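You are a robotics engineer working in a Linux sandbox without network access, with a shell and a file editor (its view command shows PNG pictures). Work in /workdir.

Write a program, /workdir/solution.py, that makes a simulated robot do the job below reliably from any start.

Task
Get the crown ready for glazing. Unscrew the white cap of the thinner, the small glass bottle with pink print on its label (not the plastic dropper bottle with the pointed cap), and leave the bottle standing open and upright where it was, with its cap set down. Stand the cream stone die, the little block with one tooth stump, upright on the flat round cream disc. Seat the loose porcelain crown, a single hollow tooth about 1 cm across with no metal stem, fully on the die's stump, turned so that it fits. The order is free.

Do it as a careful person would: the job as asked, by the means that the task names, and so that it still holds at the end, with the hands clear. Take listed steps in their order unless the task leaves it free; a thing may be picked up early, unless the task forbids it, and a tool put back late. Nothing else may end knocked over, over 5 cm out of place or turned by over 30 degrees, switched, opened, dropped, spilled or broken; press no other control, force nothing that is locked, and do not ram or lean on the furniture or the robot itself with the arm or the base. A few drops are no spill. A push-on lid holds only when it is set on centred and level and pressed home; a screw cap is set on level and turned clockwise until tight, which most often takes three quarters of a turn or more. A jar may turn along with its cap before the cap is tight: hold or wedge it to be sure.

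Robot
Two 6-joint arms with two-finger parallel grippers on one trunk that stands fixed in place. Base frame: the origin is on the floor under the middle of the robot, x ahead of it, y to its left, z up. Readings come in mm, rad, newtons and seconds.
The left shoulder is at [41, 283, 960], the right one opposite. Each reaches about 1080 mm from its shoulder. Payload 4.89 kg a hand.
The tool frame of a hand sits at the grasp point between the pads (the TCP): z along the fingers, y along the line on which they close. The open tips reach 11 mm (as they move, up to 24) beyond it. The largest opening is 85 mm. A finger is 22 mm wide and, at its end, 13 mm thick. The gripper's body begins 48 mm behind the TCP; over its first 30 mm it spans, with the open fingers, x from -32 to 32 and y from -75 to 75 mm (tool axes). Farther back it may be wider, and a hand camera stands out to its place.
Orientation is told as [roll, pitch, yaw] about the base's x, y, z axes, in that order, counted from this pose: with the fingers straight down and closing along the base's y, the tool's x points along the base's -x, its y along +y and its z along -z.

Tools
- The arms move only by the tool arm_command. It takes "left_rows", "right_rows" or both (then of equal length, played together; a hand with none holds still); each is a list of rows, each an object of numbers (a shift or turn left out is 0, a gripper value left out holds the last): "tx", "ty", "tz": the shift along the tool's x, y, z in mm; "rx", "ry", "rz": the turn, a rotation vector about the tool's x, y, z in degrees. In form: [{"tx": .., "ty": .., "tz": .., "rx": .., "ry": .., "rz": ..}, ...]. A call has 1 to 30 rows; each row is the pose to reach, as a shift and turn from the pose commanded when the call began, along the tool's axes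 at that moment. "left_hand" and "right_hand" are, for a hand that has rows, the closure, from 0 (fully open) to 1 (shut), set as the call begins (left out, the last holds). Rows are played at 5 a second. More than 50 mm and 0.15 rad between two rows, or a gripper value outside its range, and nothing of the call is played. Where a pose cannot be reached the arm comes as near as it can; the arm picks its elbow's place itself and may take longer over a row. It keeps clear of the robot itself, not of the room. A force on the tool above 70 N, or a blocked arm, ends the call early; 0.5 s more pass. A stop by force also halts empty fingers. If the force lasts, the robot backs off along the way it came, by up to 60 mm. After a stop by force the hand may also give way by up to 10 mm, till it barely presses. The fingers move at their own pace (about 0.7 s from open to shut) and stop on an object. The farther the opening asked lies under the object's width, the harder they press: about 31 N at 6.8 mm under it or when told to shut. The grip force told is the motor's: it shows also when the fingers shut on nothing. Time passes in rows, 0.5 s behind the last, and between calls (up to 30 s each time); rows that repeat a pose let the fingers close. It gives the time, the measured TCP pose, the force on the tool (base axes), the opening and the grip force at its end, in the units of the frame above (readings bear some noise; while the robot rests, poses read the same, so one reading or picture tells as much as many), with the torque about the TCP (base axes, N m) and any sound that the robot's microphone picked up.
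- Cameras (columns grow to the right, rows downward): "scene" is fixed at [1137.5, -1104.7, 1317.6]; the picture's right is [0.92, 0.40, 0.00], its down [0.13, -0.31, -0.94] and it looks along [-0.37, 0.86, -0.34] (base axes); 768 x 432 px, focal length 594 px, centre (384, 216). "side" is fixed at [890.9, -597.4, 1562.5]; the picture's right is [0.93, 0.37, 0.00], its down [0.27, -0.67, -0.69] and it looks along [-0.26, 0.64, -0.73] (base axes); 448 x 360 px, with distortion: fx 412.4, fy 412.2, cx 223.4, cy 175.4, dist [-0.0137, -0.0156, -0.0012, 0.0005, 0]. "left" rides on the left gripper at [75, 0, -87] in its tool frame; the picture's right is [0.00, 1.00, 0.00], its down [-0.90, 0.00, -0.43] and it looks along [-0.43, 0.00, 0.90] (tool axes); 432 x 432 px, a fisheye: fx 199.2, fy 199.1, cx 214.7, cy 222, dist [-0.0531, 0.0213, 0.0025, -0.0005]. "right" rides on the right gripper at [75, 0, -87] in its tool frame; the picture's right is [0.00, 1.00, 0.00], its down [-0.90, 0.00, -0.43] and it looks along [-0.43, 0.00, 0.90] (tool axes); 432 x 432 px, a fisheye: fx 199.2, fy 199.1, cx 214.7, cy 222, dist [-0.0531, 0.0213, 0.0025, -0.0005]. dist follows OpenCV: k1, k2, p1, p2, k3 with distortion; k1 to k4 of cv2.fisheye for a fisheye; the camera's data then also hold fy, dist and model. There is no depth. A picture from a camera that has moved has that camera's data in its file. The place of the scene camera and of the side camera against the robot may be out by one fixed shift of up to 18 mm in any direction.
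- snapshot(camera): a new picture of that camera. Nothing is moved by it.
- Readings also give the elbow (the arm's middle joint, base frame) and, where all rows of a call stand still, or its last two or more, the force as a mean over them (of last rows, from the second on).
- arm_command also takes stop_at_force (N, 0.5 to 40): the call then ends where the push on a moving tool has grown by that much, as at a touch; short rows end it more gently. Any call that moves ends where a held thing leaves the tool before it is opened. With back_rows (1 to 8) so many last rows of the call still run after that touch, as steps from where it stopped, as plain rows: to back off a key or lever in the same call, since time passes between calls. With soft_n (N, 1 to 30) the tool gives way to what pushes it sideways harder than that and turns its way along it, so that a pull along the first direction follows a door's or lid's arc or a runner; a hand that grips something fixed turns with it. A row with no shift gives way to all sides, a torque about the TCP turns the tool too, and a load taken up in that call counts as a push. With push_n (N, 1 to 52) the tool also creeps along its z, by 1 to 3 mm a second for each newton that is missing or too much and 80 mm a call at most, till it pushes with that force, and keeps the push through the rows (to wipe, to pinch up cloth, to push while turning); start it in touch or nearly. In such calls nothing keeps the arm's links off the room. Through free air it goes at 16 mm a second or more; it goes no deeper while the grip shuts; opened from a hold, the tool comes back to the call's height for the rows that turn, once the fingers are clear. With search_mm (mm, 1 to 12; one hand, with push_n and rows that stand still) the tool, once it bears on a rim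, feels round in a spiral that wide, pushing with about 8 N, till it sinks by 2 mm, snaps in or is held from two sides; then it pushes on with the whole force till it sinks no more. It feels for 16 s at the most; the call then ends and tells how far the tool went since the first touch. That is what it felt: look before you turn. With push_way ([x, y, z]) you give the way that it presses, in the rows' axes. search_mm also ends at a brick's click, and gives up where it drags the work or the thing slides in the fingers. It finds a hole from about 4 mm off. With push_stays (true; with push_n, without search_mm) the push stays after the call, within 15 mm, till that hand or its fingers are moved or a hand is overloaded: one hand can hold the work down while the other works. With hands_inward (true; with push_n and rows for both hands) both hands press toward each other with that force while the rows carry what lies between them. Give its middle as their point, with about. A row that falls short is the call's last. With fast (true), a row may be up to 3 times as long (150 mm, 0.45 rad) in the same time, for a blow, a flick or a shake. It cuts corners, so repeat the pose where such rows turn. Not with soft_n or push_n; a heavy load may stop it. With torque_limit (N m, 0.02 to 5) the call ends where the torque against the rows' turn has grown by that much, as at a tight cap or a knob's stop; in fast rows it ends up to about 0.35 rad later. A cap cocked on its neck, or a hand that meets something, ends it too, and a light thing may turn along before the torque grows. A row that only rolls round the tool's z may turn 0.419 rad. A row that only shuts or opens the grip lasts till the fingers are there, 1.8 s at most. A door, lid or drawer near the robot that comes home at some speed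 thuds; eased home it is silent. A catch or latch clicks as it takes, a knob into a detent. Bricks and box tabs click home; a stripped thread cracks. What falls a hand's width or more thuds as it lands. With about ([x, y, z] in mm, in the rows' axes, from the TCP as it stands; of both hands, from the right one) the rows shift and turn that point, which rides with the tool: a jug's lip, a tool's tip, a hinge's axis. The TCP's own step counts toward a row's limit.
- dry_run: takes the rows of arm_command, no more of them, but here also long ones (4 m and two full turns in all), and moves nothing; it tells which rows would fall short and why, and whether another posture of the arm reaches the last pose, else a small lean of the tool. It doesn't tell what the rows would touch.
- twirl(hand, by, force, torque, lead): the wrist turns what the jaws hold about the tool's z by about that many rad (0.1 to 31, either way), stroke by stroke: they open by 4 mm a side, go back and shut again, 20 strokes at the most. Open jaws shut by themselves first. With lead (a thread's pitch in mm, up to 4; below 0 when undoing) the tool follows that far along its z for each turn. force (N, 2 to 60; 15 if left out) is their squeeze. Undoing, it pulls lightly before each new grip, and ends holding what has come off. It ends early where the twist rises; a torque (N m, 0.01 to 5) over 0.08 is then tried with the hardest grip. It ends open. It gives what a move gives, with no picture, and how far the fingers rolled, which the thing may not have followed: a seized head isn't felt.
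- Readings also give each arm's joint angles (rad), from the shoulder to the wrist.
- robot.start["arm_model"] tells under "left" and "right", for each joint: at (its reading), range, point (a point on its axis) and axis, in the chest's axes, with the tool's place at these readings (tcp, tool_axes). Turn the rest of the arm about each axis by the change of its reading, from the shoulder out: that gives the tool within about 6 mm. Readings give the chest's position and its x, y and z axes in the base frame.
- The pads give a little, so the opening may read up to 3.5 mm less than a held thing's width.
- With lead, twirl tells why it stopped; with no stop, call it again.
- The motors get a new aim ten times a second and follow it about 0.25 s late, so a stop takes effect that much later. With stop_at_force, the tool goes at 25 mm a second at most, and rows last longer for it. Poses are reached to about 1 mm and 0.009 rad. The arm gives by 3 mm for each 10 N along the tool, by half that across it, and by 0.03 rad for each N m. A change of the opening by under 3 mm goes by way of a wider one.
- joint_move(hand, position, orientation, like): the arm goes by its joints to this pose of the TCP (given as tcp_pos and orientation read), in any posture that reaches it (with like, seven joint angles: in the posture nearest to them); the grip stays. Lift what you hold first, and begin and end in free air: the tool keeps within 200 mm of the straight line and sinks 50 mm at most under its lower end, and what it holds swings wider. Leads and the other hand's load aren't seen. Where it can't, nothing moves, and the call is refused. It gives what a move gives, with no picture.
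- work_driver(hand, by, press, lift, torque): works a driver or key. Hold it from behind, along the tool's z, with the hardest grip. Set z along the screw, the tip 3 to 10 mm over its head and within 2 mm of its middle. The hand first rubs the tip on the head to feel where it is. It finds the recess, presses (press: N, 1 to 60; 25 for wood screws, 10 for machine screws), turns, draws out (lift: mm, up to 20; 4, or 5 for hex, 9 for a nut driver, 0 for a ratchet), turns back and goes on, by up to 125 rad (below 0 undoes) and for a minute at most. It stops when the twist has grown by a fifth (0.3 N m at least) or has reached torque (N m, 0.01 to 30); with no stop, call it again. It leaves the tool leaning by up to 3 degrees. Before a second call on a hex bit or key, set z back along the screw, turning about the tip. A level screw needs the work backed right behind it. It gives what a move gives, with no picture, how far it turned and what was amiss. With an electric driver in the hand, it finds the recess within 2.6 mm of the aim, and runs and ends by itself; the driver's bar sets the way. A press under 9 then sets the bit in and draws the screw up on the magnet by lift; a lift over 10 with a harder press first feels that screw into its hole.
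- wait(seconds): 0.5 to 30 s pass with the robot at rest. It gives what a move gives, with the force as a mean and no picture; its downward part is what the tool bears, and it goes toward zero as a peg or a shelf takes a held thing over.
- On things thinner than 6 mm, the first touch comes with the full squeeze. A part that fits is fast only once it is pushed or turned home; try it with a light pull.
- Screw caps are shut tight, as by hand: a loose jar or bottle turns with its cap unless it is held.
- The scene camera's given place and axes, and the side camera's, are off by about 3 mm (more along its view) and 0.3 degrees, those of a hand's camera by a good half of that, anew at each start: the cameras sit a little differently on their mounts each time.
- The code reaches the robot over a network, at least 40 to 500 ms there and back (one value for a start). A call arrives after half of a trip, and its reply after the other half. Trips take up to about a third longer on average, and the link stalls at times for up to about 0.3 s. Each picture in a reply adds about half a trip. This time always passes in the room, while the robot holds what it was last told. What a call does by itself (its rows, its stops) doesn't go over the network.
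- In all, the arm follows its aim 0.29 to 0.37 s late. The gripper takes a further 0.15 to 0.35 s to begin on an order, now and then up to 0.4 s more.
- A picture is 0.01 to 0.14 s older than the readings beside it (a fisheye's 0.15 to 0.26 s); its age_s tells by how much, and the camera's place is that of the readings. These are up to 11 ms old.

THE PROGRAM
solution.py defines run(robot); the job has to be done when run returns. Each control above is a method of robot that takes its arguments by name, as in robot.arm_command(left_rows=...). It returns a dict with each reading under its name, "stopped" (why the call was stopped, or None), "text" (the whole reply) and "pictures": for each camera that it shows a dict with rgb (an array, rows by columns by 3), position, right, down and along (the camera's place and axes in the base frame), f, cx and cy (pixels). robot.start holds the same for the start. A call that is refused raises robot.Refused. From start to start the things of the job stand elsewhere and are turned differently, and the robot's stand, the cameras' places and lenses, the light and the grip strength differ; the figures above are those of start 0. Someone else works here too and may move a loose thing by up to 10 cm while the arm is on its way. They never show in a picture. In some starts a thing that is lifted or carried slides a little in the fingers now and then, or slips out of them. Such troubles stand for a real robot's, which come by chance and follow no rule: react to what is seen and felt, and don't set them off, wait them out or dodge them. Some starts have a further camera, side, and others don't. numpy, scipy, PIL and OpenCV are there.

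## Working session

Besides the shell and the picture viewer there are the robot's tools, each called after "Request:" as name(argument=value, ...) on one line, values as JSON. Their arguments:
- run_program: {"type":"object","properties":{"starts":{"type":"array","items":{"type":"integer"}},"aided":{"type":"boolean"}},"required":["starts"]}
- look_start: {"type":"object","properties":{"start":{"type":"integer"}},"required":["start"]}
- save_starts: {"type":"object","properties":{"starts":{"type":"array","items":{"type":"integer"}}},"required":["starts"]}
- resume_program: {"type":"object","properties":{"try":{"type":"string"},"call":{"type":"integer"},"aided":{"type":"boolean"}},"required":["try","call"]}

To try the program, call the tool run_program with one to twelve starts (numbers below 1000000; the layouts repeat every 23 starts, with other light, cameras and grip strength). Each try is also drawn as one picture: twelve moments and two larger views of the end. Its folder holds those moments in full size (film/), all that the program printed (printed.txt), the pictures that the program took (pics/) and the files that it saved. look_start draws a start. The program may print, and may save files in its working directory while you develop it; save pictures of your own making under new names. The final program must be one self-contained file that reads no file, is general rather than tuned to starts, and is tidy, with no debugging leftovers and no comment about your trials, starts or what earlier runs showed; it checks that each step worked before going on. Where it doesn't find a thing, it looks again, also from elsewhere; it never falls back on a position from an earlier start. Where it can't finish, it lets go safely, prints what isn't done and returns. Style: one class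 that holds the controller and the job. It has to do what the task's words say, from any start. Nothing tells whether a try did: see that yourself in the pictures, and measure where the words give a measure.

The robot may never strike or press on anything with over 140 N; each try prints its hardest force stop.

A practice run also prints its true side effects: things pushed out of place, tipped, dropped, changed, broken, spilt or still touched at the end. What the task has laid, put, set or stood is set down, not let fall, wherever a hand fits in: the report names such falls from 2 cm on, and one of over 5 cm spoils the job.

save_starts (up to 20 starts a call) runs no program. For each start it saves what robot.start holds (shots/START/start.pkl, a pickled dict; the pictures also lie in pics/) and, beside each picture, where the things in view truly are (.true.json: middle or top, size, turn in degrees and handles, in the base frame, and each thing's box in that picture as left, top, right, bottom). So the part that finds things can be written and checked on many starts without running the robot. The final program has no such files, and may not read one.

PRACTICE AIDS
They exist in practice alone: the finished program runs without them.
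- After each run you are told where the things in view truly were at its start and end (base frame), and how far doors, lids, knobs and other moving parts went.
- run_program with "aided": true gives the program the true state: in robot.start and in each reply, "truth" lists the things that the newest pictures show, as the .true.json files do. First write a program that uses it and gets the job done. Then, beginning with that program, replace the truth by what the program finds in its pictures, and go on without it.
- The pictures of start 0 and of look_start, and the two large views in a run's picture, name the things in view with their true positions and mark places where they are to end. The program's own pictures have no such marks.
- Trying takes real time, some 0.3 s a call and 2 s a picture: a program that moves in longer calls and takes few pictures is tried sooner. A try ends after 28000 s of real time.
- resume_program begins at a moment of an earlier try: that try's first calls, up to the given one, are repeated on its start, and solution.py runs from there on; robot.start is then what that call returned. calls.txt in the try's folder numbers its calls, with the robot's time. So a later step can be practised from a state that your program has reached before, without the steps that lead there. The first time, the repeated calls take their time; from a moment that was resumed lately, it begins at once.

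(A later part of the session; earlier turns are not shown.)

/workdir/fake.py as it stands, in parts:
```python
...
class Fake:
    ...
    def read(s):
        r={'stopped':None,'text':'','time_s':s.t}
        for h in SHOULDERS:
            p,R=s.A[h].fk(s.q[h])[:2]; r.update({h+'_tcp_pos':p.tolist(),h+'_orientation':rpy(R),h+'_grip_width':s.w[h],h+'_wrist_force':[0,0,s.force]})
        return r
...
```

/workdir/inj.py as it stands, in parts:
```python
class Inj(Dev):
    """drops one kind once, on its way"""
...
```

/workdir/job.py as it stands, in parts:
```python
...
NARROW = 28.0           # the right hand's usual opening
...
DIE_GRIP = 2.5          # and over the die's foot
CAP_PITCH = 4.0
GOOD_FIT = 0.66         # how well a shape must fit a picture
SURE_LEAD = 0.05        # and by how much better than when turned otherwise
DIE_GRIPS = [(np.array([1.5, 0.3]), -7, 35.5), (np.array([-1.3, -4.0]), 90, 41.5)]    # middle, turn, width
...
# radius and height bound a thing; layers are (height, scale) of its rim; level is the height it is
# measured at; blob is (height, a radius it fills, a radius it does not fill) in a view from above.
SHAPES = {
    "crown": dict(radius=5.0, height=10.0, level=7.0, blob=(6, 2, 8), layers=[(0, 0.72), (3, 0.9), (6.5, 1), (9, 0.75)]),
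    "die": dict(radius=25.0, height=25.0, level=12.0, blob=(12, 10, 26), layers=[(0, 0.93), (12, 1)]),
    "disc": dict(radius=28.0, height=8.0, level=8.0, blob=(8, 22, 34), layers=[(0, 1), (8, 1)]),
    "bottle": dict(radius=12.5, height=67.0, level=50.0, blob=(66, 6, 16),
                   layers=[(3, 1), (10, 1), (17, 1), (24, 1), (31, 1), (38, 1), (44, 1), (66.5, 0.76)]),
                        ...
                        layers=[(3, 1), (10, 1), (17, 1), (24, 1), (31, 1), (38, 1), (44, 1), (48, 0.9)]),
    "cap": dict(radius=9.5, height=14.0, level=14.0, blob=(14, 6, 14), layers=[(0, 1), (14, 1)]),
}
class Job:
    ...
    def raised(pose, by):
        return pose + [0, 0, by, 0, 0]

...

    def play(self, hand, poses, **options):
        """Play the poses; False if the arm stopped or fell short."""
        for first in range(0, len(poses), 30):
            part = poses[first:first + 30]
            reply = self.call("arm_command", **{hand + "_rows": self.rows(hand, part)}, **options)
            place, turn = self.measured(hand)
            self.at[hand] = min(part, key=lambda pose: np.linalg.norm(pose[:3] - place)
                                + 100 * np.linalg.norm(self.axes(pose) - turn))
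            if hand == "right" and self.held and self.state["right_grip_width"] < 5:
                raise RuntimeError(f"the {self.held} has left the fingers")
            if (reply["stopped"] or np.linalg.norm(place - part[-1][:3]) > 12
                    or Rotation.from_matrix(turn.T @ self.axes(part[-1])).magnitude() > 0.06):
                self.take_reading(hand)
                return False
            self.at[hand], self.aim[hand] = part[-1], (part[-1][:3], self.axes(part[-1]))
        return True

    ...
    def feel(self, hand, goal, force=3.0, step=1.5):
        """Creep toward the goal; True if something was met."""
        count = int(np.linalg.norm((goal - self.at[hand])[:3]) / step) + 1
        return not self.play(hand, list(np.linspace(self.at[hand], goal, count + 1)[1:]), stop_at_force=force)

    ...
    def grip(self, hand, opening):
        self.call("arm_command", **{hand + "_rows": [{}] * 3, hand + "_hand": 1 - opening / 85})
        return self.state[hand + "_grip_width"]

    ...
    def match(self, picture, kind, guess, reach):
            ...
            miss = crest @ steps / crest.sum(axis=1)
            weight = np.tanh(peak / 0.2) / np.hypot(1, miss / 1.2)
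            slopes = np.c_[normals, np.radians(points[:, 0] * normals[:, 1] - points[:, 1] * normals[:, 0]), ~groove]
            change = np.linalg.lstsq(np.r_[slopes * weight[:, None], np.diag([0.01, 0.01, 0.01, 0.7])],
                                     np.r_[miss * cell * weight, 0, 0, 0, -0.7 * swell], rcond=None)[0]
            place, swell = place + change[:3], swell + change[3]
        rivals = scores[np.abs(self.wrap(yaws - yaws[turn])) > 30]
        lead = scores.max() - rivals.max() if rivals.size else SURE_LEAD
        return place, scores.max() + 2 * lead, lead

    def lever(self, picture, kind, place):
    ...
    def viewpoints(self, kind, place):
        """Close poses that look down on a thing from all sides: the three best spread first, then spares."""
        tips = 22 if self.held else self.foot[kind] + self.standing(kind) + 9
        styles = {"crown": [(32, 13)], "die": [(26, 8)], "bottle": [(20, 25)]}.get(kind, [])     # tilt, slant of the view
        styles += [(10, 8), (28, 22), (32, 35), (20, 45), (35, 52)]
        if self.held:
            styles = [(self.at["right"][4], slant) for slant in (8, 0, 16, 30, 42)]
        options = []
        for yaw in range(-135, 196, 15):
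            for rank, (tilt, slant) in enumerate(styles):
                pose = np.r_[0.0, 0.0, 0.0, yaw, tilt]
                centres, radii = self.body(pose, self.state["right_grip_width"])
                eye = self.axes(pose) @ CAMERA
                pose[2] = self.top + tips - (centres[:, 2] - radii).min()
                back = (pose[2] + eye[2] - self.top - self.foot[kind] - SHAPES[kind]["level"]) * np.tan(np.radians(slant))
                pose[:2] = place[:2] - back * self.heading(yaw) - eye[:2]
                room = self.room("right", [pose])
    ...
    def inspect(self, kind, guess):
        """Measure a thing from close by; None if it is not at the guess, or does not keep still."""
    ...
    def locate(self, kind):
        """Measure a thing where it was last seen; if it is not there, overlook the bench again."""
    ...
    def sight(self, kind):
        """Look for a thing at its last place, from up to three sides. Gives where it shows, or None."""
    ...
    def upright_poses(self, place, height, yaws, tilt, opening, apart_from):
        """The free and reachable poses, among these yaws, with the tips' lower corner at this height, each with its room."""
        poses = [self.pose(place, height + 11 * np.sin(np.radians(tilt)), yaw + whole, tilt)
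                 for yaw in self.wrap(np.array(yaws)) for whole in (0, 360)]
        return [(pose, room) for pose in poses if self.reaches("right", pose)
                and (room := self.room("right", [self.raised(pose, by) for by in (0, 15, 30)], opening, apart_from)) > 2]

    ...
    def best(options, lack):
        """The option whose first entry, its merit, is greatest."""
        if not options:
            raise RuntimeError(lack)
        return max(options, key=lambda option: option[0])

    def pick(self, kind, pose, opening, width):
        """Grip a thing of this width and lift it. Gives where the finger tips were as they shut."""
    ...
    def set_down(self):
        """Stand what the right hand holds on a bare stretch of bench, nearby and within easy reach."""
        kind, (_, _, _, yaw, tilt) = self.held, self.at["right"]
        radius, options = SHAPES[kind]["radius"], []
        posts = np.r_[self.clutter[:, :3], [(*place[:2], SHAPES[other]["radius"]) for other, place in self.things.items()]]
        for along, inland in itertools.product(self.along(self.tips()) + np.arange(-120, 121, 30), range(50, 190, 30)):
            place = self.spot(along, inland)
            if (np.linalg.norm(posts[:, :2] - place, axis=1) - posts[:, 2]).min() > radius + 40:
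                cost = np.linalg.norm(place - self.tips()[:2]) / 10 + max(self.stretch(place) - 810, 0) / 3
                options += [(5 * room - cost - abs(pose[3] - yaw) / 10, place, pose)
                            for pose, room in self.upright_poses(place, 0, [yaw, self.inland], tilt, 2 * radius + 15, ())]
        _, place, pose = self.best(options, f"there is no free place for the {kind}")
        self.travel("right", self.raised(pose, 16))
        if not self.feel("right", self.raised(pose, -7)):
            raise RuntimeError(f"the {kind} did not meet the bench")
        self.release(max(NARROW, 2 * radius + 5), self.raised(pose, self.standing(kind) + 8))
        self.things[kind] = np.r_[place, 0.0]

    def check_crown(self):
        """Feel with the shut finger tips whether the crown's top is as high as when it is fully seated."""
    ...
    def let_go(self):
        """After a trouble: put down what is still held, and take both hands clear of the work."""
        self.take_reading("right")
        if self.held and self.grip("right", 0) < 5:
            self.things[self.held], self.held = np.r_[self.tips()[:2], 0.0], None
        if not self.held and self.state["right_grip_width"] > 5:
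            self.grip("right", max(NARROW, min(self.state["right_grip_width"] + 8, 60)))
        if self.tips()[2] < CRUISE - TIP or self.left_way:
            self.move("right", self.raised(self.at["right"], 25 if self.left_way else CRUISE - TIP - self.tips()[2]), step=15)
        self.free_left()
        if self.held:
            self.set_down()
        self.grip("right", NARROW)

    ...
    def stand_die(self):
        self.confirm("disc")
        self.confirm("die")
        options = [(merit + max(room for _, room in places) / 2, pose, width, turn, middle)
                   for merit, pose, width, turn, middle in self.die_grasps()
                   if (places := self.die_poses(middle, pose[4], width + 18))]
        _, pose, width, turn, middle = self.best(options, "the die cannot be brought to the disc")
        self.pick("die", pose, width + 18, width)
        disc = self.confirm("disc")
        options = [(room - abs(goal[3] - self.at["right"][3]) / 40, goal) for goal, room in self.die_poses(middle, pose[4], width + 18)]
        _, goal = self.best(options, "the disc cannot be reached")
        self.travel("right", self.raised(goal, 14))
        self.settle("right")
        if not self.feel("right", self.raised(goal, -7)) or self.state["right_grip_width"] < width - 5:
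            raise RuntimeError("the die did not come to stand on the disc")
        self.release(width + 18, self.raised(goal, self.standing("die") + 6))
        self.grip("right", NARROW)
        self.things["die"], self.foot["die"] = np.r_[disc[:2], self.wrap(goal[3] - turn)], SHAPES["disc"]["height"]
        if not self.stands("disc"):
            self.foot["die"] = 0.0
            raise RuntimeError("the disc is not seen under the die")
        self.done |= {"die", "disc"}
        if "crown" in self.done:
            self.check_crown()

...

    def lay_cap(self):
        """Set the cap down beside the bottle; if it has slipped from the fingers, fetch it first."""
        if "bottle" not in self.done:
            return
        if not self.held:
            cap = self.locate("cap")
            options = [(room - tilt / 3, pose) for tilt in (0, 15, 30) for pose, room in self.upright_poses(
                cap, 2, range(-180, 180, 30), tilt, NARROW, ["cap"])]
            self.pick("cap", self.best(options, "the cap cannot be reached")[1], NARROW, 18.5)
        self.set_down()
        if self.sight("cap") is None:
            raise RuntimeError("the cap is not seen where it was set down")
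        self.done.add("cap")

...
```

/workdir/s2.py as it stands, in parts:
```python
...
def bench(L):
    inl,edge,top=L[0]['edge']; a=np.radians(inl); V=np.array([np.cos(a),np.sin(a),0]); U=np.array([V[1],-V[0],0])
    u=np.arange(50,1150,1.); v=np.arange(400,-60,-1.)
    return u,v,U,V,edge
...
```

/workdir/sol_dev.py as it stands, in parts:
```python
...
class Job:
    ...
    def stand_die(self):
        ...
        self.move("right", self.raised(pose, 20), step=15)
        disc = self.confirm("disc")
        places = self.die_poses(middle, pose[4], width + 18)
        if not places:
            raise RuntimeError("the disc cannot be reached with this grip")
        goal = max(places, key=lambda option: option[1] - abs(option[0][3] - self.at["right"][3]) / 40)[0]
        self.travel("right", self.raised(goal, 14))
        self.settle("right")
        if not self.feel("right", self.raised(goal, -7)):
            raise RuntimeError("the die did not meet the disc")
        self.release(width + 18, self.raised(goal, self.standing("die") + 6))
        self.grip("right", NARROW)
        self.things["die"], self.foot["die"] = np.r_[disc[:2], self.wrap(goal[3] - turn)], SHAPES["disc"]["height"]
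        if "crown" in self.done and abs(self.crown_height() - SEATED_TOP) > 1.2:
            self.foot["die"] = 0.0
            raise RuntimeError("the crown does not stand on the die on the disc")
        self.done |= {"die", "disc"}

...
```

```bash
cd /workdir; python - <<'EOF'
s=open('job.py').read()
def rep(a,b,n=1):
    global s
    assert s.count(a)==n,(a,s.count(a))
    s=s.replace(a,b)
rep('''            if hand == "right" and self.held and self.state["right_grip_width"] < 5:
                raise RuntimeError(f"the {self.held} has left the fingers")
''','''            self.check_hold(hand)
''')
rep('''            part = poses[first:first + 30]
''','''            part = poses[first:first + 30]
            self.check_hold(hand)
''')
rep('''    def play(self, hand, poses, **options):
''','''    def has_slipped(self):
        return self.held and self.state["right_grip_width"] < SHAPES[self.held]["radius"]

    def check_hold(self, hand):
        if hand == "right" and self.has_slipped():
            raise RuntimeError(f"the {self.held} has slipped from the fingers")

    def play(self, hand, poses, **options):
''')
rep('''        if self.held and self.grip("right", 0) < 5:
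''','''        if self.held:
            self.grip("right", 0)
        if self.has_slipped():
''')
rep('''        if not self.feel("right", self.raised(goal, -7)) or self.state["right_grip_width"] < width - 5:
''','''        if not self.feel("right", self.raised(goal, -7)):
''')
open('job.py','w').write(s)
EOF
sed -i "s/^KINDS=.*/KINDS=['die']/; s/    n=int.*/    n=0/; s/    kind=KINDS.*/    kind='die' if robot.start['left_tcp_pos'][0]>XX else 'cap'/" inj.py; for n in 106 107 110 111; do grep -m1 -o "left_tcp_pos[^]]*]" -r runs/02[34]_start$n/*.txt | head -1; done; ls runs/024_start106; cat fz_die.txt | cut -c1-330
```

```text
calls.txt
dev.txt
film
film.png
log.pkl
pics
printed.txt
solution.py
```

```bash
cd /workdir; python - <<'EOF'
s=open('inj.py').read()
a=s.index('    n=0'); b=s.index("    j=Inj(")
s=s[:a]+"    t=[t for t in robot.start['truth'] if t['name']=='thinner bottle'][0]['centre']\n    kind='die' if t[0]<790 else 'cap'\n"+s[b:]
open('inj.py','w').write(s)
EOF
cat job.py dev.py inj.py > solution.py; python -c "import solution"; cat fz_die.txt | cut -c1-330; pgrep -f fz.py
```

```text
2471
2474
```

Request:
run_program(starts=[110,106,107,111], aided=true)

```text
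start 110: the program ran to its end; ended at 283 s after 148 calls; force stops 0; side effects: none; picture: runs/025_start110/film.png
truly, at the start (base frame, mm): thinner bottle middle [778.0, -28.0, 792.0], turned -45.0 degrees; stone die middle [661.0, -66.0, 773.0], turned -127.0 degrees; flat firing disc middle [812.0, -198.0, 764.0], turned -80.0 degrees; lamp head middle [624.0, 186.0, 1257.0], turned to -0.0 degrees (shut 0.0, open 35.0); syringe cap middle [566.0, 303.0, 767.0], turned 137.0 degrees; glaze syringe middle [603.0, 268.0, 767.0], turned 137.0 degrees; porcelain crown middle [629.0, 106.0, 765.0], turned -45.0 degrees; ceramic-tipped tweezers leaf middle [617.0, 281.0, 767.0], turned to 4.5 degrees (shut 0.0, open 4.0); ceramic-tipped tweezers middle [623.0, 280.0, 761.0], turned -45.0 degrees; syringe plunger middle [660.0, 214.0, 767.0], slid to -0.0 (shut 0.0, open 45.0); shade tab middle [713.0, 152.0, 762.0], turned 46.0 degrees; shade guide middle [636.0, 367.0, 766.0], turned 5.0 degrees; lower lamp arm middle [495.0, 548.0, 1046.0], turned to -0.0 degrees (shut 0.0, open 25.0); lid middle [778.0, -28.0, 820.0], turned -45.0 degrees; thin glaze brush middle [721.0, 247.0, 762.0], turned -47.0 degrees; mixing paper middle [767.0, 297.0, 780.0]
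truly, at the end (base frame, mm): thinner bottle middle [778.0, -28.0, 792.0], turned -45.0 degrees; stone die middle [812.0, -197.0, 781.0], turned -114.0 degrees; flat firing disc middle [812.0, -198.0, 764.0], turned -80.0 degrees; porcelain crown middle [819.0, -191.0, 791.0], turned -114.0 degrees; lid middle [778.0, -28.0, 820.0], turned -45.0 degrees; blue spatula middle [883.0, -15.0, 762.0], turned 132.0 degrees; locking tweezers leaf middle [1006.0, -132.0, 768.0], turned to 4.5 degrees (shut 0.0, open 4.0); locking tweezers middle [1001.0, -133.0, 761.0], turned 134.0 degrees; tweezers slide lock middle [1048.0, -175.0, 765.0], slid to 0.0 (shut 0.0, open 80.0); lower lamp arm middle [495.0, 548.0, 1046.0], turned to -0.0 degrees (shut 0.0, open 25.0); porcelain powder jar middle [1072.0, -144.0, 790.0], turned -115.0 degrees; shade tab middle [795.0, 73.0, 762.0], turned 33.0 degrees; blue spatula middle [928.0, 73.0, 771.0], turned 71.0 degrees; paper tissue middle [910.0, 73.0, 768.0]; shade tab middle [805.0, 90.0, 762.0], turned 55.0 degrees; stirring stick middle [1044.0, 2.0, 820.0], turned 44.0 degrees
truly, parts that move: lamp head turns from 0 (shut) to 35 (open) degrees: -0 at the start, -0 to -0 on the way, -0 at the end; ceramic-tipped tweezers leaf turns from 0 (shut) to 4 (open) degrees: 4.5 at the start, 4.5 to 4.5 on the way, 4.5 at the end; syringe plunger slides from 0 (shut) to 45 (open) mm: -0 at the start, -0 to -0 on the way, -0 at the end; lower lamp arm turns from 0 (shut) to 25 (open) degrees: -0 at the start, -0 to -0 on the way, -0 at the end; lamp swivel turns from 0 (shut) to 100 (open) degrees: -0 at the start, -0 to -0 on the way, -0 at the end; locking tweezers leaf turns from 0 (shut) to 4 (open) degrees: 4.5 at the start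, 4.5 to 4.5 on the way, 4.5 at the end; powder jar lid turns from 0 (shut) to 170 (open) degrees: 128 at the start, 128 to 128 on the way, 128 at the end; tweezers slide lock slides from 0 (shut) to 80 (open) mm: 0 at the start, 0 to 0 on the way, 0 at the end
stand_die: the die has slipped from the fingers

start 106: the program ran to its end; ended at 943 s after 604 calls; force stops 0; side effects: none; picture: runs/025_start106/film.png
truly, at the start (base frame, mm): thinner bottle middle [849.0, -28.0, 792.0], turned -45.0 degrees; stone die middle [635.0, -6.0, 773.0], turned -32.0 degrees; flat firing disc middle [730.0, -106.0, 764.0], turned -14.0 degrees; lamp head middle [695.0, 186.0, 1257.0], turned to -0.0 degrees (shut 0.0, open 35.0); lamp button middle [712.0, 147.0, 1302.0], slid to -0.0 (shut 0.0, open 3.0); lower lamp arm middle [565.0, 549.0, 1046.0], turned to -0.0 degrees (shut 0.0, open 25.0); syringe cap middle [636.0, 303.0, 767.0], turned 137.0 degrees; glaze syringe middle [673.0, 268.0, 767.0], turned 137.0 degrees; ceramic-tipped tweezers leaf middle [688.0, 281.0, 767.0], turned to 4.5 degrees (shut 0.0, open 4.0); ceramic-tipped tweezers middle [693.0, 281.0, 761.0], turned -45.0 degrees; syringe plunger middle [730.0, 214.0, 767.0], slid to -0.0 (shut 0.0, open 45.0); shade tab middle [634.0, 382.0, 767.0], turned 6.0 degrees; porcelain crown middle [700.0, 106.0, 765.0], turned -45.0 degrees; shade tab middle [643.0, 384.0, 767.0], turned 6.0 degrees; shade tab middle [652.0, 386.0, 767.0], turned 6.0 degrees; shade tab middle [662.0, 385.0, 767.0], turned 6.0 degrees
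truly, at the end (base frame, mm): thinner bottle middle [848.0, -29.0, 792.0], turned -45.0 degrees; stone die middle [788.0, -117.0, 781.0], turned -13.0 degrees; flat firing disc middle [790.0, -117.0, 764.0], turned -15.0 degrees; porcelain crown middle [780.0, -111.0, 791.0], turned -14.0 degrees; lid middle [852.0, -28.0, 827.0], turned -22.0 degrees; shade tab middle [866.0, 74.0, 762.0], turned 33.0 degrees; shade tab middle [876.0, 91.0, 762.0], turned 55.0 degrees; blue spatula middle [954.0, -15.0, 762.0], turned 132.0 degrees; shade tab middle [784.0, 152.0, 762.0], turned 46.0 degrees; lower lamp arm middle [565.0, 549.0, 1046.0], turned to -0.0 degrees (shut 0.0, open 25.0); paper tissue middle [981.0, 74.0, 768.0]; blue spatula middle [999.0, 73.0, 771.0], turned 71.0 degrees; syringe plunger middle [730.0, 214.0, 767.0], slid to -0.0 (shut 0.0, open 45.0); paper tissue middle [1009.0, 80.0, 769.0]; glass slab middle [1004.0, 88.0, 763.0], turned -52.0 degrees; stain brush middle [887.0, 220.0, 783.0], turned 31.0 degrees
truly, parts that move: lamp head turns from 0 (shut) to 35 (open) degrees: -0 at the start, -0 to -0 on the way, -0 at the end; lamp button slides from 0 (shut) to 3 (open) mm: -0 at the start, -0 to -0 on the way, -0 at the end; lower lamp arm turns from 0 (shut) to 25 (open) degrees: -0 at the start, -0 to -0 on the way, -0 at the end; ceramic-tipped tweezers leaf turns from 0 (shut) to 4 (open) degrees: 4.5 at the start, 4.5 to 4.5 on the way, 4.5 at the end; syringe plunger slides from 0 (shut) to 45 (open) mm: -0 at the start, -0 to -0 on the way, -0 at the end; lamp swivel turns from 0 (shut) to 100 (open) degrees: -0 at the start, -0 to -0 on the way, -0 at the end; locking tweezers leaf turns from 0 (shut) to 4 (open) degrees: 4.5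 at the start, 4.5 to 4.5 on the way, 4.5 at the end; powder jar lid turns from 0 (shut) to 170 (open) degrees: 128 at the start, 128 to 128 on the way, 128 at the end
lay_cap: the cap has slipped from the fingers
lay_cap: the cap was not found
lay_cap: the cap was not found
lay_cap: the cap was not found
Not done: its cap is not set down

start 107: the program ran to its end; ended at 788 s after 507 calls; force stops 0; side effects: none; picture: runs/025_start107/film.png
truly, at the start (base frame, mm): thinner bottle middle [813.0, -64.0, 792.0], turned -45.0 degrees; stone die middle [703.0, -48.0, 773.0], turned -31.0 degrees; flat firing disc middle [867.0, -270.0, 764.0], turned -47.0 degrees; lamp head middle [660.0, 151.0, 1257.0], turned to -0.0 degrees (shut 0.0, open 35.0); glaze syringe middle [638.0, 233.0, 767.0], turned 137.0 degrees; syringe cap middle [601.0, 268.0, 767.0], turned 137.0 degrees; ceramic-tipped tweezers leaf middle [652.0, 246.0, 767.0], turned to 4.5 degrees (shut 0.0, open 4.0); porcelain crown middle [665.0, 71.0, 765.0], turned -45.0 degrees; ceramic-tipped tweezers middle [658.0, 245.0, 761.0], turned -45.0 degrees; syringe plunger middle [695.0, 179.0, 767.0], slid to -0.0 (shut 0.0, open 45.0); lid middle [813.0, -64.0, 820.0], turned -45.0 degrees; shade tab middle [599.0, 346.0, 767.0], turned 5.0 degrees; shade tab middle [749.0, 116.0, 762.0], turned 46.0 degrees; shade tab middle [608.0, 348.0, 767.0], turned 5.0 degrees; lower lamp arm middle [530.0, 513.0, 1046.0], turned to -0.0 degrees (shut 0.0, open 25.0); shade guide middle [671.0, 332.0, 766.0], turned 5.0 degrees
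truly, at the end (base frame, mm): thinner bottle middle [814.0, -64.0, 792.0], turned -44.0 degrees; stone die middle [865.0, -269.0, 781.0], turned -33.0 degrees; flat firing disc middle [867.0, -270.0, 764.0], turned -47.0 degrees; lid middle [814.0, -64.0, 824.0], turned 11.0 degrees; porcelain crown middle [860.0, -261.0, 791.0], turned -33.0 degrees; lower lamp arm middle [530.0, 513.0, 1046.0], turned to -0.0 degrees (shut 0.0, open 25.0); shade tab middle [830.0, 38.0, 762.0], turned 33.0 degrees; shade tab middle [840.0, 55.0, 762.0], turned 55.0 degrees; blue spatula middle [918.0, -51.0, 762.0], turned 132.0 degrees; shade tab middle [749.0, 116.0, 762.0], turned 46.0 degrees; paper tissue middle [945.0, 38.0, 768.0]; blue spatula middle [964.0, 37.0, 771.0], turned 71.0 degrees; lamp swivel middle [553.0, 519.0, 813.0], turned to -0.0 degrees (shut 0.0, open 100.0); syringe plunger middle [695.0, 179.0, 767.0], slid to -0.0 (shut 0.0, open 45.0); paper tissue middle [974.0, 44.0, 769.0]; glass slab middle [969.0, 52.0, 763.0], turned -52.0 degrees
truly, parts that move: lamp head turns from 0 (shut) to 35 (open) degrees: -0 at the start, -0 to -0 on the way, -0 at the end; ceramic-tipped tweezers leaf turns from 0 (shut) to 4 (open) degrees: 4.5 at the start, 4.5 to 4.5 on the way, 4.5 at the end; syringe plunger slides from 0 (shut) to 45 (open) mm: -0 at the start, -0 to -0 on the way, -0 at the end; lower lamp arm turns from 0 (shut) to 25 (open) degrees: -0 at the start, -0 to -0 on the way, -0 at the end; lamp swivel turns from 0 (shut) to 100 (open) degrees: -0 at the start, -0 to -0 on the way, -0 at the end; powder jar lid turns from 0 (shut) to 170 (open) degrees: 128 at the start, 128 to 128 on the way, 128 at the end; locking tweezers leaf turns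 from 0 (shut) to 4 (open) degrees: 4.5 at the start, 4.5 to 4.5 on the way, 4.5 at the end; tweezers slide lock slides from 0 (shut) to 80 (open) mm: 0 at the start, 0 to 0 on the way, 0 at the end
lay_cap: the cap has slipped from the fingers
lay_cap: the cap was not found
lay_cap: the cap was not found
lay_cap: the cap was not found
Not done: its cap is not set down

start 111: the program ran to its end; ended at 914 s after 599 calls; force stops 0; side effects: none; picture: runs/025_start111/film.png
truly, at the start (base frame, mm): thinner bottle middle [849.0, -28.0, 792.0], turned -45.0 degrees; stone die middle [666.0, -56.0, 773.0], turned 68.0 degrees; flat firing disc middle [775.0, -55.0, 764.0], turned 42.0 degrees; lamp head middle [695.0, 186.0, 1257.0], turned to -0.0 degrees (shut 0.0, open 35.0); glaze syringe middle [673.0, 268.0, 767.0], turned 137.0 degrees; ceramic-tipped tweezers leaf middle [688.0, 281.0, 767.0], turned to 4.5 degrees (shut 0.0, open 4.0); lamp button middle [712.0, 146.0, 1302.0], slid to -0.0 (shut 0.0, open 3.0); ceramic-tipped tweezers middle [694.0, 280.0, 761.0], turned -45.0 degrees; syringe plunger middle [730.0, 214.0, 767.0], slid to -0.0 (shut 0.0, open 45.0); porcelain crown middle [700.0, 106.0, 765.0], turned -45.0 degrees; lower lamp arm middle [565.0, 548.0, 1046.0], turned to -0.0 degrees (shut 0.0, open 25.0); shade guide middle [706.0, 367.0, 766.0], turned 5.0 degrees; shade tab middle [784.0, 152.0, 762.0], turned 46.0 degrees; thin glaze brush middle [792.0, 247.0, 762.0], turned -47.0 degrees; mixing paper middle [837.0, 297.0, 780.0]; paper note middle [865.0, 292.0, 779.0]
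truly, at the end (base frame, mm): thinner bottle middle [850.0, -28.0, 792.0], turned -46.0 degrees; stone die middle [776.0, -56.0, 781.0], turned 86.0 degrees; flat firing disc middle [775.0, -55.0, 764.0], turned 41.0 degrees; porcelain crown middle [772.0, -65.0, 791.0], turned 85.0 degrees; lid middle [845.0, -28.0, 826.0], turned -31.0 degrees; shade tab middle [866.0, 73.0, 762.0], turned 33.0 degrees; shade tab middle [876.0, 90.0, 762.0], turned 55.0 degrees; blue spatula middle [954.0, -15.0, 762.0], turned 132.0 degrees; shade tab middle [784.0, 152.0, 762.0], turned 46.0 degrees; lower lamp arm middle [565.0, 548.0, 1046.0], turned to -0.0 degrees (shut 0.0, open 25.0); paper tissue middle [981.0, 73.0, 768.0]; syringe plunger middle [725.0, 204.0, 767.0], slid to 0.0 (shut 0.0, open 45.0); blue spatula middle [999.0, 73.0, 771.0], turned 71.0 degrees; paper tissue middle [1009.0, 79.0, 769.0]; glass slab middle [1004.0, 88.0, 763.0], turned -52.0 degrees; stain brush middle [887.0, 220.0, 783.0], turned 31.0 degrees
truly, parts that move: lamp head turns from 0 (shut) to 35 (open) degrees: -0 at the start, -0 to -0 on the way, -0 at the end; ceramic-tipped tweezers leaf turns from 0 (shut) to 4 (open) degrees: 4.5 at the start, -0 to 4.5 on the way, 4.5 at the end; lamp button slides from 0 (shut) to 3 (open) mm: -0 at the start, -0 to -0 on the way, -0 at the end; syringe plunger slides from 0 (shut) to 45 (open) mm: -0 at the start, -0 to -0 on the way, 0 at the end; lower lamp arm turns from 0 (shut) to 25 (open) degrees: -0 at the start, -0 to -0 on the way, -0 at the end; lamp swivel turns from 0 (shut) to 100 (open) degrees: -0 at the start, -0 to -0 on the way, -0 at the end; locking tweezers leaf turns from 0 (shut) to 4 (open) degrees: 4.5 at the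 start, 4.5 to 4.5 on the way, 4.5 at the end; powder jar lid turns from 0 (shut) to 170 (open) degrees: 128 at the start, 128 to 128 on the way, 128 at the end
lay_cap: the cap has slipped from the fingers
lay_cap: the fingers met something on their way to the cap
lay_cap: the cap was not found
lay_cap: the cap was not where the fingers shut
Not done: its cap is not set down
```

```bash
cd /workdir; for n in 111 106; do echo "## $n"; awk '/DROPPED/{f=1} f' runs/025_start$n/dev.txt | cut -c1-170 | head -40; done; grep -h -A3 "== lay_cap" runs/022*/dev.txt runs/019*/dev.txt | grep " m cap"; grep -h " m cap" runs/022*/dev.txt | cut -c1-100;  cat fz_die.txt | cut -c1-330
```

```text
## 111
468 DROPPED cap at [848.5 -28.2  82.8] 0.1 []
468 == let go
470 grip right 0.1 [851.7 -32.1 866.1 129.8  12.1]
472 == lay_cap
475   m cap #36 [150.  10.] [ 2.1 -5.5] 0.63 0.05
483   m cap #37 [30. 28.] [ 3.  -3.1] 0.67 0.05
490   m cap #38 [-90.  10.] [4.9 3.2] 0.47 0.05
502   m cap #39 [90. 10.] [15.8  2. ] 0.57 0.05
502 inspect cap None mount [ 0.8  0.4  0.4 -1.2  0.4 -0.2]
540 survey {'die': [-0.0, 1.0, 1.0], 'disc': [1.0, -0.0], 'open bottle': [-1.0, -0.0], 'cap': [-139.0, 274.0]} top 759.8
549   m cap #48 [-120.   10.] [-150.9  287.7] 0.6 0.05
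556   m cap #49 [30. 20.] [-136.7  273.1] 0.73 0.05
559   m cap #50 [45. 20.] [-134.6  264.3] 0.72 0.05
564   m cap #51 [-15.  20.] [-140.9  270. ] 0.75 0.05
571   m cap #52 [-120.   10.] [-150.   285.4] 0.62 0.05
572   m cap #53 [-120.   10.] [-144.4  288.2] 0.62 0.05
572 inspect cap None mount [ 0.8  0.4  0.4 -1.2  0.4 -0.2]
616 survey {'die': [-0.0, 1.0, 1.0], 'disc': [1.0, -0.0], 'open bottle': [-1.0, -0.0], 'cap': [-137.0, 273.0]} top 759.8
624   m cap #63 [-15.  20.] [-142.4  267.2] 0.75 0.05
628   m cap #64 [30. 20.] [-137.6  272.5] 0.77 0.05
631   m cap #65 [45. 20.] [-140.6  267.1] 0.73 0.05
635   m cap #66 [ 0. 20.] [-141.8  271.2] 0.77 0.05
638   m cap #67 [15. 20.] [-139.6  268.6] 0.75 0.05
638 inspect cap [-140.7  268.5] mount [ 0.8  0.2  0.6 -1.2  0.9 -0.9]
643 feel pick True off goal [ 1.  -0.1  9. ] F [-0.4, 0.0, 1.6]
643 == let go
647 == lay_cap
651   m cap #68 [30. 20.] [-142.1  269.3] 0.72 0.05
657   m cap #69 [-105.   10.] [-149.2  280.7] 0.62 0.05
660   m cap #70 [-120.   10.] [-146.5  279. ] 0.56 0.05
673   m cap #71 [195.  10.] [-137.3  282.3] 0.51 0.05
673 inspect cap None mount [ 0.8  0.2  0.6 -1.2  0.9 -0.9]
710 survey {'die': [-0.0, 1.0, 1.0], 'disc': [1.0, -0.0], 'open bottle': [-1.0, -0.0], 'cap': [-136.0, 275.0]} top 759.8
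719   m cap #80 [ 0. 20.] [-140.1  269.5] 0.76 0.05
719 inspect cap None mount [ 0.8  0.2  0.6 -1.2  0.9 -0.9]
762 survey {'die': [-0.0, 1.0, 1.0], 'disc': [1.0, -0.0], 'open bottle': [-1.0, -0.0], 'cap': [-136.0, 274.0]} top 759.8
769   m cap #90 [ 0. 20.] [-140.2  269.8] 0.78 0.05
772   m cap #91 [15. 20.] [-139.3  268.9] 0.74 0.05
772 inspect cap None mount [ 0.8  0.2  0.6 -1.2  0.9 -0.9]
811 survey {'die': [-0.0, 1.0, 1.0], 'disc': [1.0, -0.0], 'open bottle': [-1.0, -0.0], 'cap': [-161.0, 288.0]} top 759.8
## 106
532 DROPPED cap at [849.3 -28.3  82.5] 0.1 []
532 == let go
534 grip right 0.1 [852.5 -32.2 866.  130.   12.1]
536 == lay_cap
540   m cap #50 [165.  10.] [-12.3  -7.3] 0.46 0.05
547   m cap #51 [45. 28.] [-3.2 -4.1] 0.6 0.05
547 inspect cap None mount [ 0.1  0.2 -1.5 -1.4 -0.7 -0.1]
589 survey {'die': [2.0, -0.0, 0.0], 'disc': [0.0, -0.0], 'open bottle': [1.0, 1.0]} top 760.0
628 survey {'die': [2.0, -0.0, 0.0], 'disc': [0.0, -0.0], 'open bottle': [1.0, 1.0]} top 760.0
674 survey {'die': [2.0, -0.0, 0.0], 'disc': [0.0, -0.0], 'open bottle': [1.0, 1.0]} top 760.0
674 == let go
679 == lay_cap
716 survey {'die': [2.0, -0.0, 0.0], 'disc': [0.0, -0.0], 'open bottle': [1.0, 1.0]} top 760.0
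760 survey {'die': [2.0, -0.0, 0.0], 'disc': [0.0, -0.0], 'open bottle': [1.0, 1.0]} top 760.0
800 survey {'die': [2.0, -0.0, 0.0], 'disc': [0.0, -0.0], 'open bottle': [1.0, 1.0]} top 760.0
800 == let go
804 == lay_cap
843 survey {'die': [2.0, -0.0, 0.0], 'disc': [0.0, -0.0], 'open bottle': [1.0, 1.0]} top 760.0
885 survey {'die': [2.0, -0.0, 0.0], 'disc': [0.0, -0.0], 'open bottle': [1.0, 1.0]} top 760.0
930 survey {'die': [2.0, -0.0, 0.0], 'disc': [0.0, -0.0], 'open bottle': [1.0, 1.0]} top 760.0
930 == let go
935 == check_bottle
943   m open bottle #129 [135.   0.] [-0.3 -2. ] 0.83 0.05
943 glance open bottle [ 0.4 -1. ]
943 done {'bottle', 'die', 'disc', 'crown', 'open bottle'} {'thinner bottle': ([848.0, -29.0, 792.0], -45.0, 0), 'stone die': ([788.0, -117.0, 781.0], -13.0, 0), 'flat fi
398   m cap #25 [135.  10.] [0.6 2.2] 1.07 0.05
420   m cap #24 [150.  10.] [ 1.1 -0.3] 0.91 0.05
371   m cap #23 [120.  10.] [ 0.  -0.1] 1.09 0.05
377   m cap #24 [165.  10.] [2.  0.5] 0.85 0.05
429   m cap #24 [105.  10.] [-0.3  1.6] 1.09 0.05
391   m cap #24 [120.  10.] [0.6 3.4] 0.98 0.05
385   m cap #24 [120.  10.] [-1.6  2.3] 1.09 0.05
346   m cap #23 [105.  20.] [ 4.  -8.3] 0.53 0.05
350   m cap #24 [165.  10.] [0.9 0.8] 1.03 0.05
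411   m cap #23 [90. 10.] [2.  0.3] 1.07 0.05
420   m cap #24 [105.  10.] [-1.  -0.9] 0.85 0.05
488   m cap #23 [105.  10.] [1.1 0.6] 1.1 0.05
431   m cap #25 [105.  10.] [-0.3  0.4] 1.08 0.05
die bad 0 of 80
```

```bash
cd /workdir; python - <<'EOF'
s=open('job.py').read()
def rep(a,b,n=1):
    global s
    assert s.count(a)==n,(a,s.count(a))
    s=s.replace(a,b)
rep('''CAP_PITCH = 4.0
''','''CAP_PITCH = 4.0
NECK = 58.0             # where a loose cap rests on the bottle
''')
rep('''# measured at; blob is (height, a radius it fills, a radius it does not fill) in a view from above.
''','''# measured at; blob is (height, a radius it fills, a radius it does not fill) in a view from above;
# doubt is taken off the fit of a shape that other things resemble.
''')
rep('''blob=(14, 6, 14), layers=[(0, 1), (14, 1)]),''','''blob=(14, 6, 14), layers=[(0, 1), (14, 1)], doubt=0.15),''')
rep('''        return place, scores.max() + 2 * lead, lead
''','''        return place, scores.max() + 2 * lead - SHAPES[kind].get("doubt", 0), lead
''')
rep('''        self.things[kind] = np.r_[place, 0.0]

    def check_crown''','''        self.things[kind], self.foot[kind] = np.r_[place, 0.0], 0.0

    def check_crown''')
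a=s.index('    def lay_cap(self):'); b=s.index('        self.set_down()\n        if self.sight("cap")')
s=s[:a]+'''    def fetch_cap(self):
        """Pick up a cap that has slipped: from the bottle's neck, if it fell back there, or from the bench."""
        self.foot["cap"] = NECK
        cap = self.inspect("cap", self.things["open bottle"])
        under = ["open bottle"]
        if cap is None:
            self.foot["cap"], under = 0.0, []
            cap = self.locate("cap")
        self.things["cap"] = cap
        options = [(room - tilt / 3, pose) for tilt in (0, 15, 30) for pose, room in self.upright_poses(
            cap, self.foot["cap"] + 2, range(-180, 180, 30), tilt, NARROW, ["cap", *under])]
        self.pick("cap", self.best(options, "the cap cannot be reached")[1], NARROW, 18.5)

    def lay_cap(self):
        if "bottle" not in self.done:
            return
        if not self.held:
            self.fetch_cap()
'''+s[b:]
open('job.py','w').write(s)
EOF
cat job.py dev.py inj.py > solution.py; python -c "import solution"
```

```text
(no output)
```

Request:
run_program(starts=[106,107,111], aided=true)

```text
start 106: the program ran to its end; ended at 899 s after 577 calls; force stops 0; side effects: none; picture: runs/026_start106/film.png
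truly, at the start (base frame, mm): thinner bottle middle [849.0, -28.0, 792.0], turned -45.0 degrees; stone die middle [635.0, -6.0, 773.0], turned -32.0 degrees; flat firing disc middle [730.0, -106.0, 764.0], turned -14.0 degrees; lamp head middle [695.0, 186.0, 1257.0], turned to -0.0 degrees (shut 0.0, open 35.0); lamp button middle [712.0, 147.0, 1302.0], slid to -0.0 (shut 0.0, open 3.0); lower lamp arm middle [565.0, 549.0, 1046.0], turned to -0.0 degrees (shut 0.0, open 25.0); syringe cap middle [636.0, 303.0, 767.0], turned 137.0 degrees; glaze syringe middle [673.0, 268.0, 767.0], turned 137.0 degrees; ceramic-tipped tweezers leaf middle [688.0, 281.0, 767.0], turned to 4.5 degrees (shut 0.0, open 4.0); ceramic-tipped tweezers middle [693.0, 281.0, 761.0], turned -45.0 degrees; syringe plunger middle [730.0, 214.0, 767.0], slid to -0.0 (shut 0.0, open 45.0); shade tab middle [634.0, 382.0, 767.0], turned 6.0 degrees; porcelain crown middle [700.0, 106.0, 765.0], turned -45.0 degrees; shade tab middle [643.0, 384.0, 767.0], turned 6.0 degrees; shade tab middle [652.0, 386.0, 767.0], turned 6.0 degrees; shade tab middle [662.0, 385.0, 767.0], turned 6.0 degrees
truly, at the end (base frame, mm): thinner bottle middle [850.0, -28.0, 792.0], turned -44.0 degrees; stone die middle [730.0, -105.0, 781.0], turned -54.0 degrees; flat firing disc middle [730.0, -107.0, 764.0], turned -14.0 degrees; porcelain crown middle [728.0, -96.0, 791.0], turned -53.0 degrees; lid middle [820.0, -58.0, 767.0], turned -112.0 degrees; shade tab middle [866.0, 74.0, 762.0], turned 33.0 degrees; shade tab middle [876.0, 91.0, 762.0], turned 55.0 degrees; blue spatula middle [954.0, -15.0, 762.0], turned 132.0 degrees; shade tab middle [784.0, 152.0, 762.0], turned 46.0 degrees; lower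 lamp arm middle [565.0, 549.0, 1046.0], turned to -0.0 degrees (shut 0.0, open 25.0); paper tissue middle [981.0, 74.0, 768.0]; blue spatula middle [999.0, 73.0, 771.0], turned 71.0 degrees; syringe plunger middle [730.0, 214.0, 767.0], slid to -0.0 (shut 0.0, open 45.0); paper tissue middle [1009.0, 80.0, 769.0]; glass slab middle [1004.0, 88.0, 763.0], turned -52.0 degrees; stain brush middle [887.0, 220.0, 783.0], turned 31.0 degrees
truly, parts that move: lamp head turns from 0 (shut) to 35 (open) degrees: -0 at the start, -0 to -0 on the way, -0 at the end; lamp button slides from 0 (shut) to 3 (open) mm: -0 at the start, -0 to -0 on the way, -0 at the end; lower lamp arm turns from 0 (shut) to 25 (open) degrees: -0 at the start, -0 to -0 on the way, -0 at the end; ceramic-tipped tweezers leaf turns from 0 (shut) to 4 (open) degrees: 4.5 at the start, 4.5 to 4.5 on the way, 4.5 at the end; syringe plunger slides from 0 (shut) to 45 (open) mm: -0 at the start, -0 to -0 on the way, -0 at the end; lamp swivel turns from 0 (shut) to 100 (open) degrees: -0 at the start, -0 to -0 on the way, -0 at the end; locking tweezers leaf turns from 0 (shut) to 4 (open) degrees: 4.5 at the start, 4.5 to 4.5 on the way, 4.5 at the end; powder jar lid turns from 0 (shut) to 170 (open) degrees: 128 at the start, 128 to 128 on the way, 128 at the end
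lay_cap: the cap has slipped from the fingers
lay_cap: the cap was not found
lay_cap: the cap was not found
lay_cap: the cap was not found
Not done: its cap is not set down

start 107: the program ran to its end; ended at 1007 s after 656 calls; force stops 0; side effects: none; picture: runs/026_start107/film.png
truly, at the start (base frame, mm): thinner bottle middle [813.0, -64.0, 792.0], turned -45.0 degrees; stone die middle [703.0, -48.0, 773.0], turned -31.0 degrees; flat firing disc middle [867.0, -270.0, 764.0], turned -47.0 degrees; lamp head middle [660.0, 151.0, 1257.0], turned to -0.0 degrees (shut 0.0, open 35.0); glaze syringe middle [638.0, 233.0, 767.0], turned 137.0 degrees; syringe cap middle [601.0, 268.0, 767.0], turned 137.0 degrees; ceramic-tipped tweezers leaf middle [652.0, 246.0, 767.0], turned to 4.5 degrees (shut 0.0, open 4.0); porcelain crown middle [665.0, 71.0, 765.0], turned -45.0 degrees; ceramic-tipped tweezers middle [658.0, 245.0, 761.0], turned -45.0 degrees; syringe plunger middle [695.0, 179.0, 767.0], slid to -0.0 (shut 0.0, open 45.0); lid middle [813.0, -64.0, 820.0], turned -45.0 degrees; shade tab middle [599.0, 346.0, 767.0], turned 5.0 degrees; shade tab middle [749.0, 116.0, 762.0], turned 46.0 degrees; shade tab middle [608.0, 348.0, 767.0], turned 5.0 degrees; lower lamp arm middle [530.0, 513.0, 1046.0], turned to -0.0 degrees (shut 0.0, open 25.0); shade guide middle [671.0, 332.0, 766.0], turned 5.0 degrees
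truly, at the end (base frame, mm): thinner bottle middle [813.0, -63.0, 792.0], turned -46.0 degrees; stone die middle [955.0, -232.0, 781.0], turned -33.0 degrees; flat firing disc middle [955.0, -232.0, 764.0], turned -45.0 degrees; lid middle [813.0, -63.0, 825.0], turned 15.0 degrees; shade tab middle [830.0, 38.0, 762.0], turned 33.0 degrees; lower lamp arm middle [530.0, 513.0, 1046.0], turned to -0.0 degrees (shut 0.0, open 25.0); shade tab middle [840.0, 55.0, 762.0], turned 55.0 degrees; blue spatula middle [918.0, -51.0, 762.0], turned 132.0 degrees; porcelain crown middle [950.0, -224.0, 791.0], turned -34.0 degrees; shade tab middle [749.0, 116.0, 762.0], turned 46.0 degrees; paper tissue middle [945.0, 38.0, 768.0]; blue spatula middle [964.0, 37.0, 771.0], turned 71.0 degrees; lamp swivel middle [553.0, 519.0, 813.0], turned to -0.0 degrees (shut 0.0, open 100.0); syringe plunger middle [695.0, 179.0, 767.0], slid to -0.0 (shut 0.0, open 45.0); paper tissue middle [974.0, 44.0, 769.0]; glass slab middle [969.0, 52.0, 763.0], turned -52.0 degrees
truly, parts that move: lamp head turns from 0 (shut) to 35 (open) degrees: -0 at the start, -0 to -0 on the way, -0 at the end; ceramic-tipped tweezers leaf turns from 0 (shut) to 4 (open) degrees: 4.5 at the start, 4.5 to 4.5 on the way, 4.5 at the end; syringe plunger slides from 0 (shut) to 45 (open) mm: -0 at the start, -0 to -0 on the way, -0 at the end; lower lamp arm turns from 0 (shut) to 25 (open) degrees: -0 at the start, -0 to -0 on the way, -0 at the end; lamp swivel turns from 0 (shut) to 100 (open) degrees: -0 at the start, -0 to -0 on the way, -0 at the end; powder jar lid turns from 0 (shut) to 170 (open) degrees: 128 at the start, 128 to 128 on the way, 128 at the end; locking tweezers leaf turns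 from 0 (shut) to 4 (open) degrees: 4.5 at the start, 4.5 to 4.5 on the way, 4.5 at the end; tweezers slide lock slides from 0 (shut) to 80 (open) mm: 0 at the start, 0 to 0 on the way, 0 at the end
lay_cap: the cap has slipped from the fingers
lay_cap: the cap was not found
lay_cap: the cap was not found
lay_cap: the cap was not found
Not done: its cap is not set down

start 111: the program ran to its end; ended at 718 s after 469 calls; force stops 0; side effects: none; picture: runs/026_start111/film.png
truly, at the start (base frame, mm): thinner bottle middle [849.0, -28.0, 792.0], turned -45.0 degrees; stone die middle [666.0, -56.0, 773.0], turned 68.0 degrees; flat firing disc middle [775.0, -55.0, 764.0], turned 42.0 degrees; lamp head middle [695.0, 186.0, 1257.0], turned to -0.0 degrees (shut 0.0, open 35.0); glaze syringe middle [673.0, 268.0, 767.0], turned 137.0 degrees; ceramic-tipped tweezers leaf middle [688.0, 281.0, 767.0], turned to 4.5 degrees (shut 0.0, open 4.0); lamp button middle [712.0, 146.0, 1302.0], slid to -0.0 (shut 0.0, open 3.0); ceramic-tipped tweezers middle [694.0, 280.0, 761.0], turned -45.0 degrees; syringe plunger middle [730.0, 214.0, 767.0], slid to -0.0 (shut 0.0, open 45.0); porcelain crown middle [700.0, 106.0, 765.0], turned -45.0 degrees; lower lamp arm middle [565.0, 548.0, 1046.0], turned to -0.0 degrees (shut 0.0, open 25.0); shade guide middle [706.0, 367.0, 766.0], turned 5.0 degrees; shade tab middle [784.0, 152.0, 762.0], turned 46.0 degrees; thin glaze brush middle [792.0, 247.0, 762.0], turned -47.0 degrees; mixing paper middle [837.0, 297.0, 780.0]; paper note middle [865.0, 292.0, 779.0]
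truly, at the end (base frame, mm): thinner bottle middle [850.0, -28.0, 792.0], turned -44.0 degrees; stone die middle [777.0, -56.0, 781.0], turned 86.0 degrees; flat firing disc middle [775.0, -55.0, 764.0], turned 42.0 degrees; porcelain crown middle [773.0, -64.0, 791.0], turned 83.0 degrees; shade tab middle [866.0, 73.0, 762.0], turned 33.0 degrees; shade tab middle [876.0, 90.0, 762.0], turned 55.0 degrees; blue spatula middle [954.0, -15.0, 762.0], turned 133.0 degrees; lid middle [986.0, -75.0, 769.0], turned -176.0 degrees; shade tab middle [784.0, 152.0, 762.0], turned 46.0 degrees; lower lamp arm middle [565.0, 548.0, 1046.0], turned to -0.0 degrees (shut 0.0, open 25.0); paper tissue middle [981.0, 73.0, 768.0]; blue spatula middle [999.0, 73.0, 771.0], turned 71.0 degrees; syringe plunger middle [730.0, 214.0, 767.0], slid to -0.0 (shut 0.0, open 45.0); paper tissue middle [1009.0, 79.0, 769.0]; glass slab middle [1004.0, 88.0, 763.0], turned -52.0 degrees; stain brush middle [887.0, 220.0, 783.0], turned 31.0 degrees
truly, parts that move: lamp head turns from 0 (shut) to 35 (open) degrees: -0 at the start, -0 to -0 on the way, -0 at the end; ceramic-tipped tweezers leaf turns from 0 (shut) to 4 (open) degrees: 4.5 at the start, 4.5 to 4.5 on the way, 4.5 at the end; lamp button slides from 0 (shut) to 3 (open) mm: -0 at the start, -0 to -0 on the way, -0 at the end; syringe plunger slides from 0 (shut) to 45 (open) mm: -0 at the start, -0 to -0 on the way, -0 at the end; lower lamp arm turns from 0 (shut) to 25 (open) degrees: -0 at the start, -0 to -0 on the way, -0 at the end; lamp swivel turns from 0 (shut) to 100 (open) degrees: -0 at the start, -0 to -0 on the way, -0 at the end; locking tweezers leaf turns from 0 (shut) to 4 (open) degrees: 4.5 at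 the start, 4.5 to 4.5 on the way, 4.5 at the end; powder jar lid turns from 0 (shut) to 170 (open) degrees: 128 at the start, 128 to 128 on the way, 128 at the end
lay_cap: the cap has slipped from the fingers
lay_cap: the cap was not where the fingers shut
lay_cap: the cap was not where the fingers shut
lay_cap: the cap was not where the fingers shut
Not done: its cap is not set down
```

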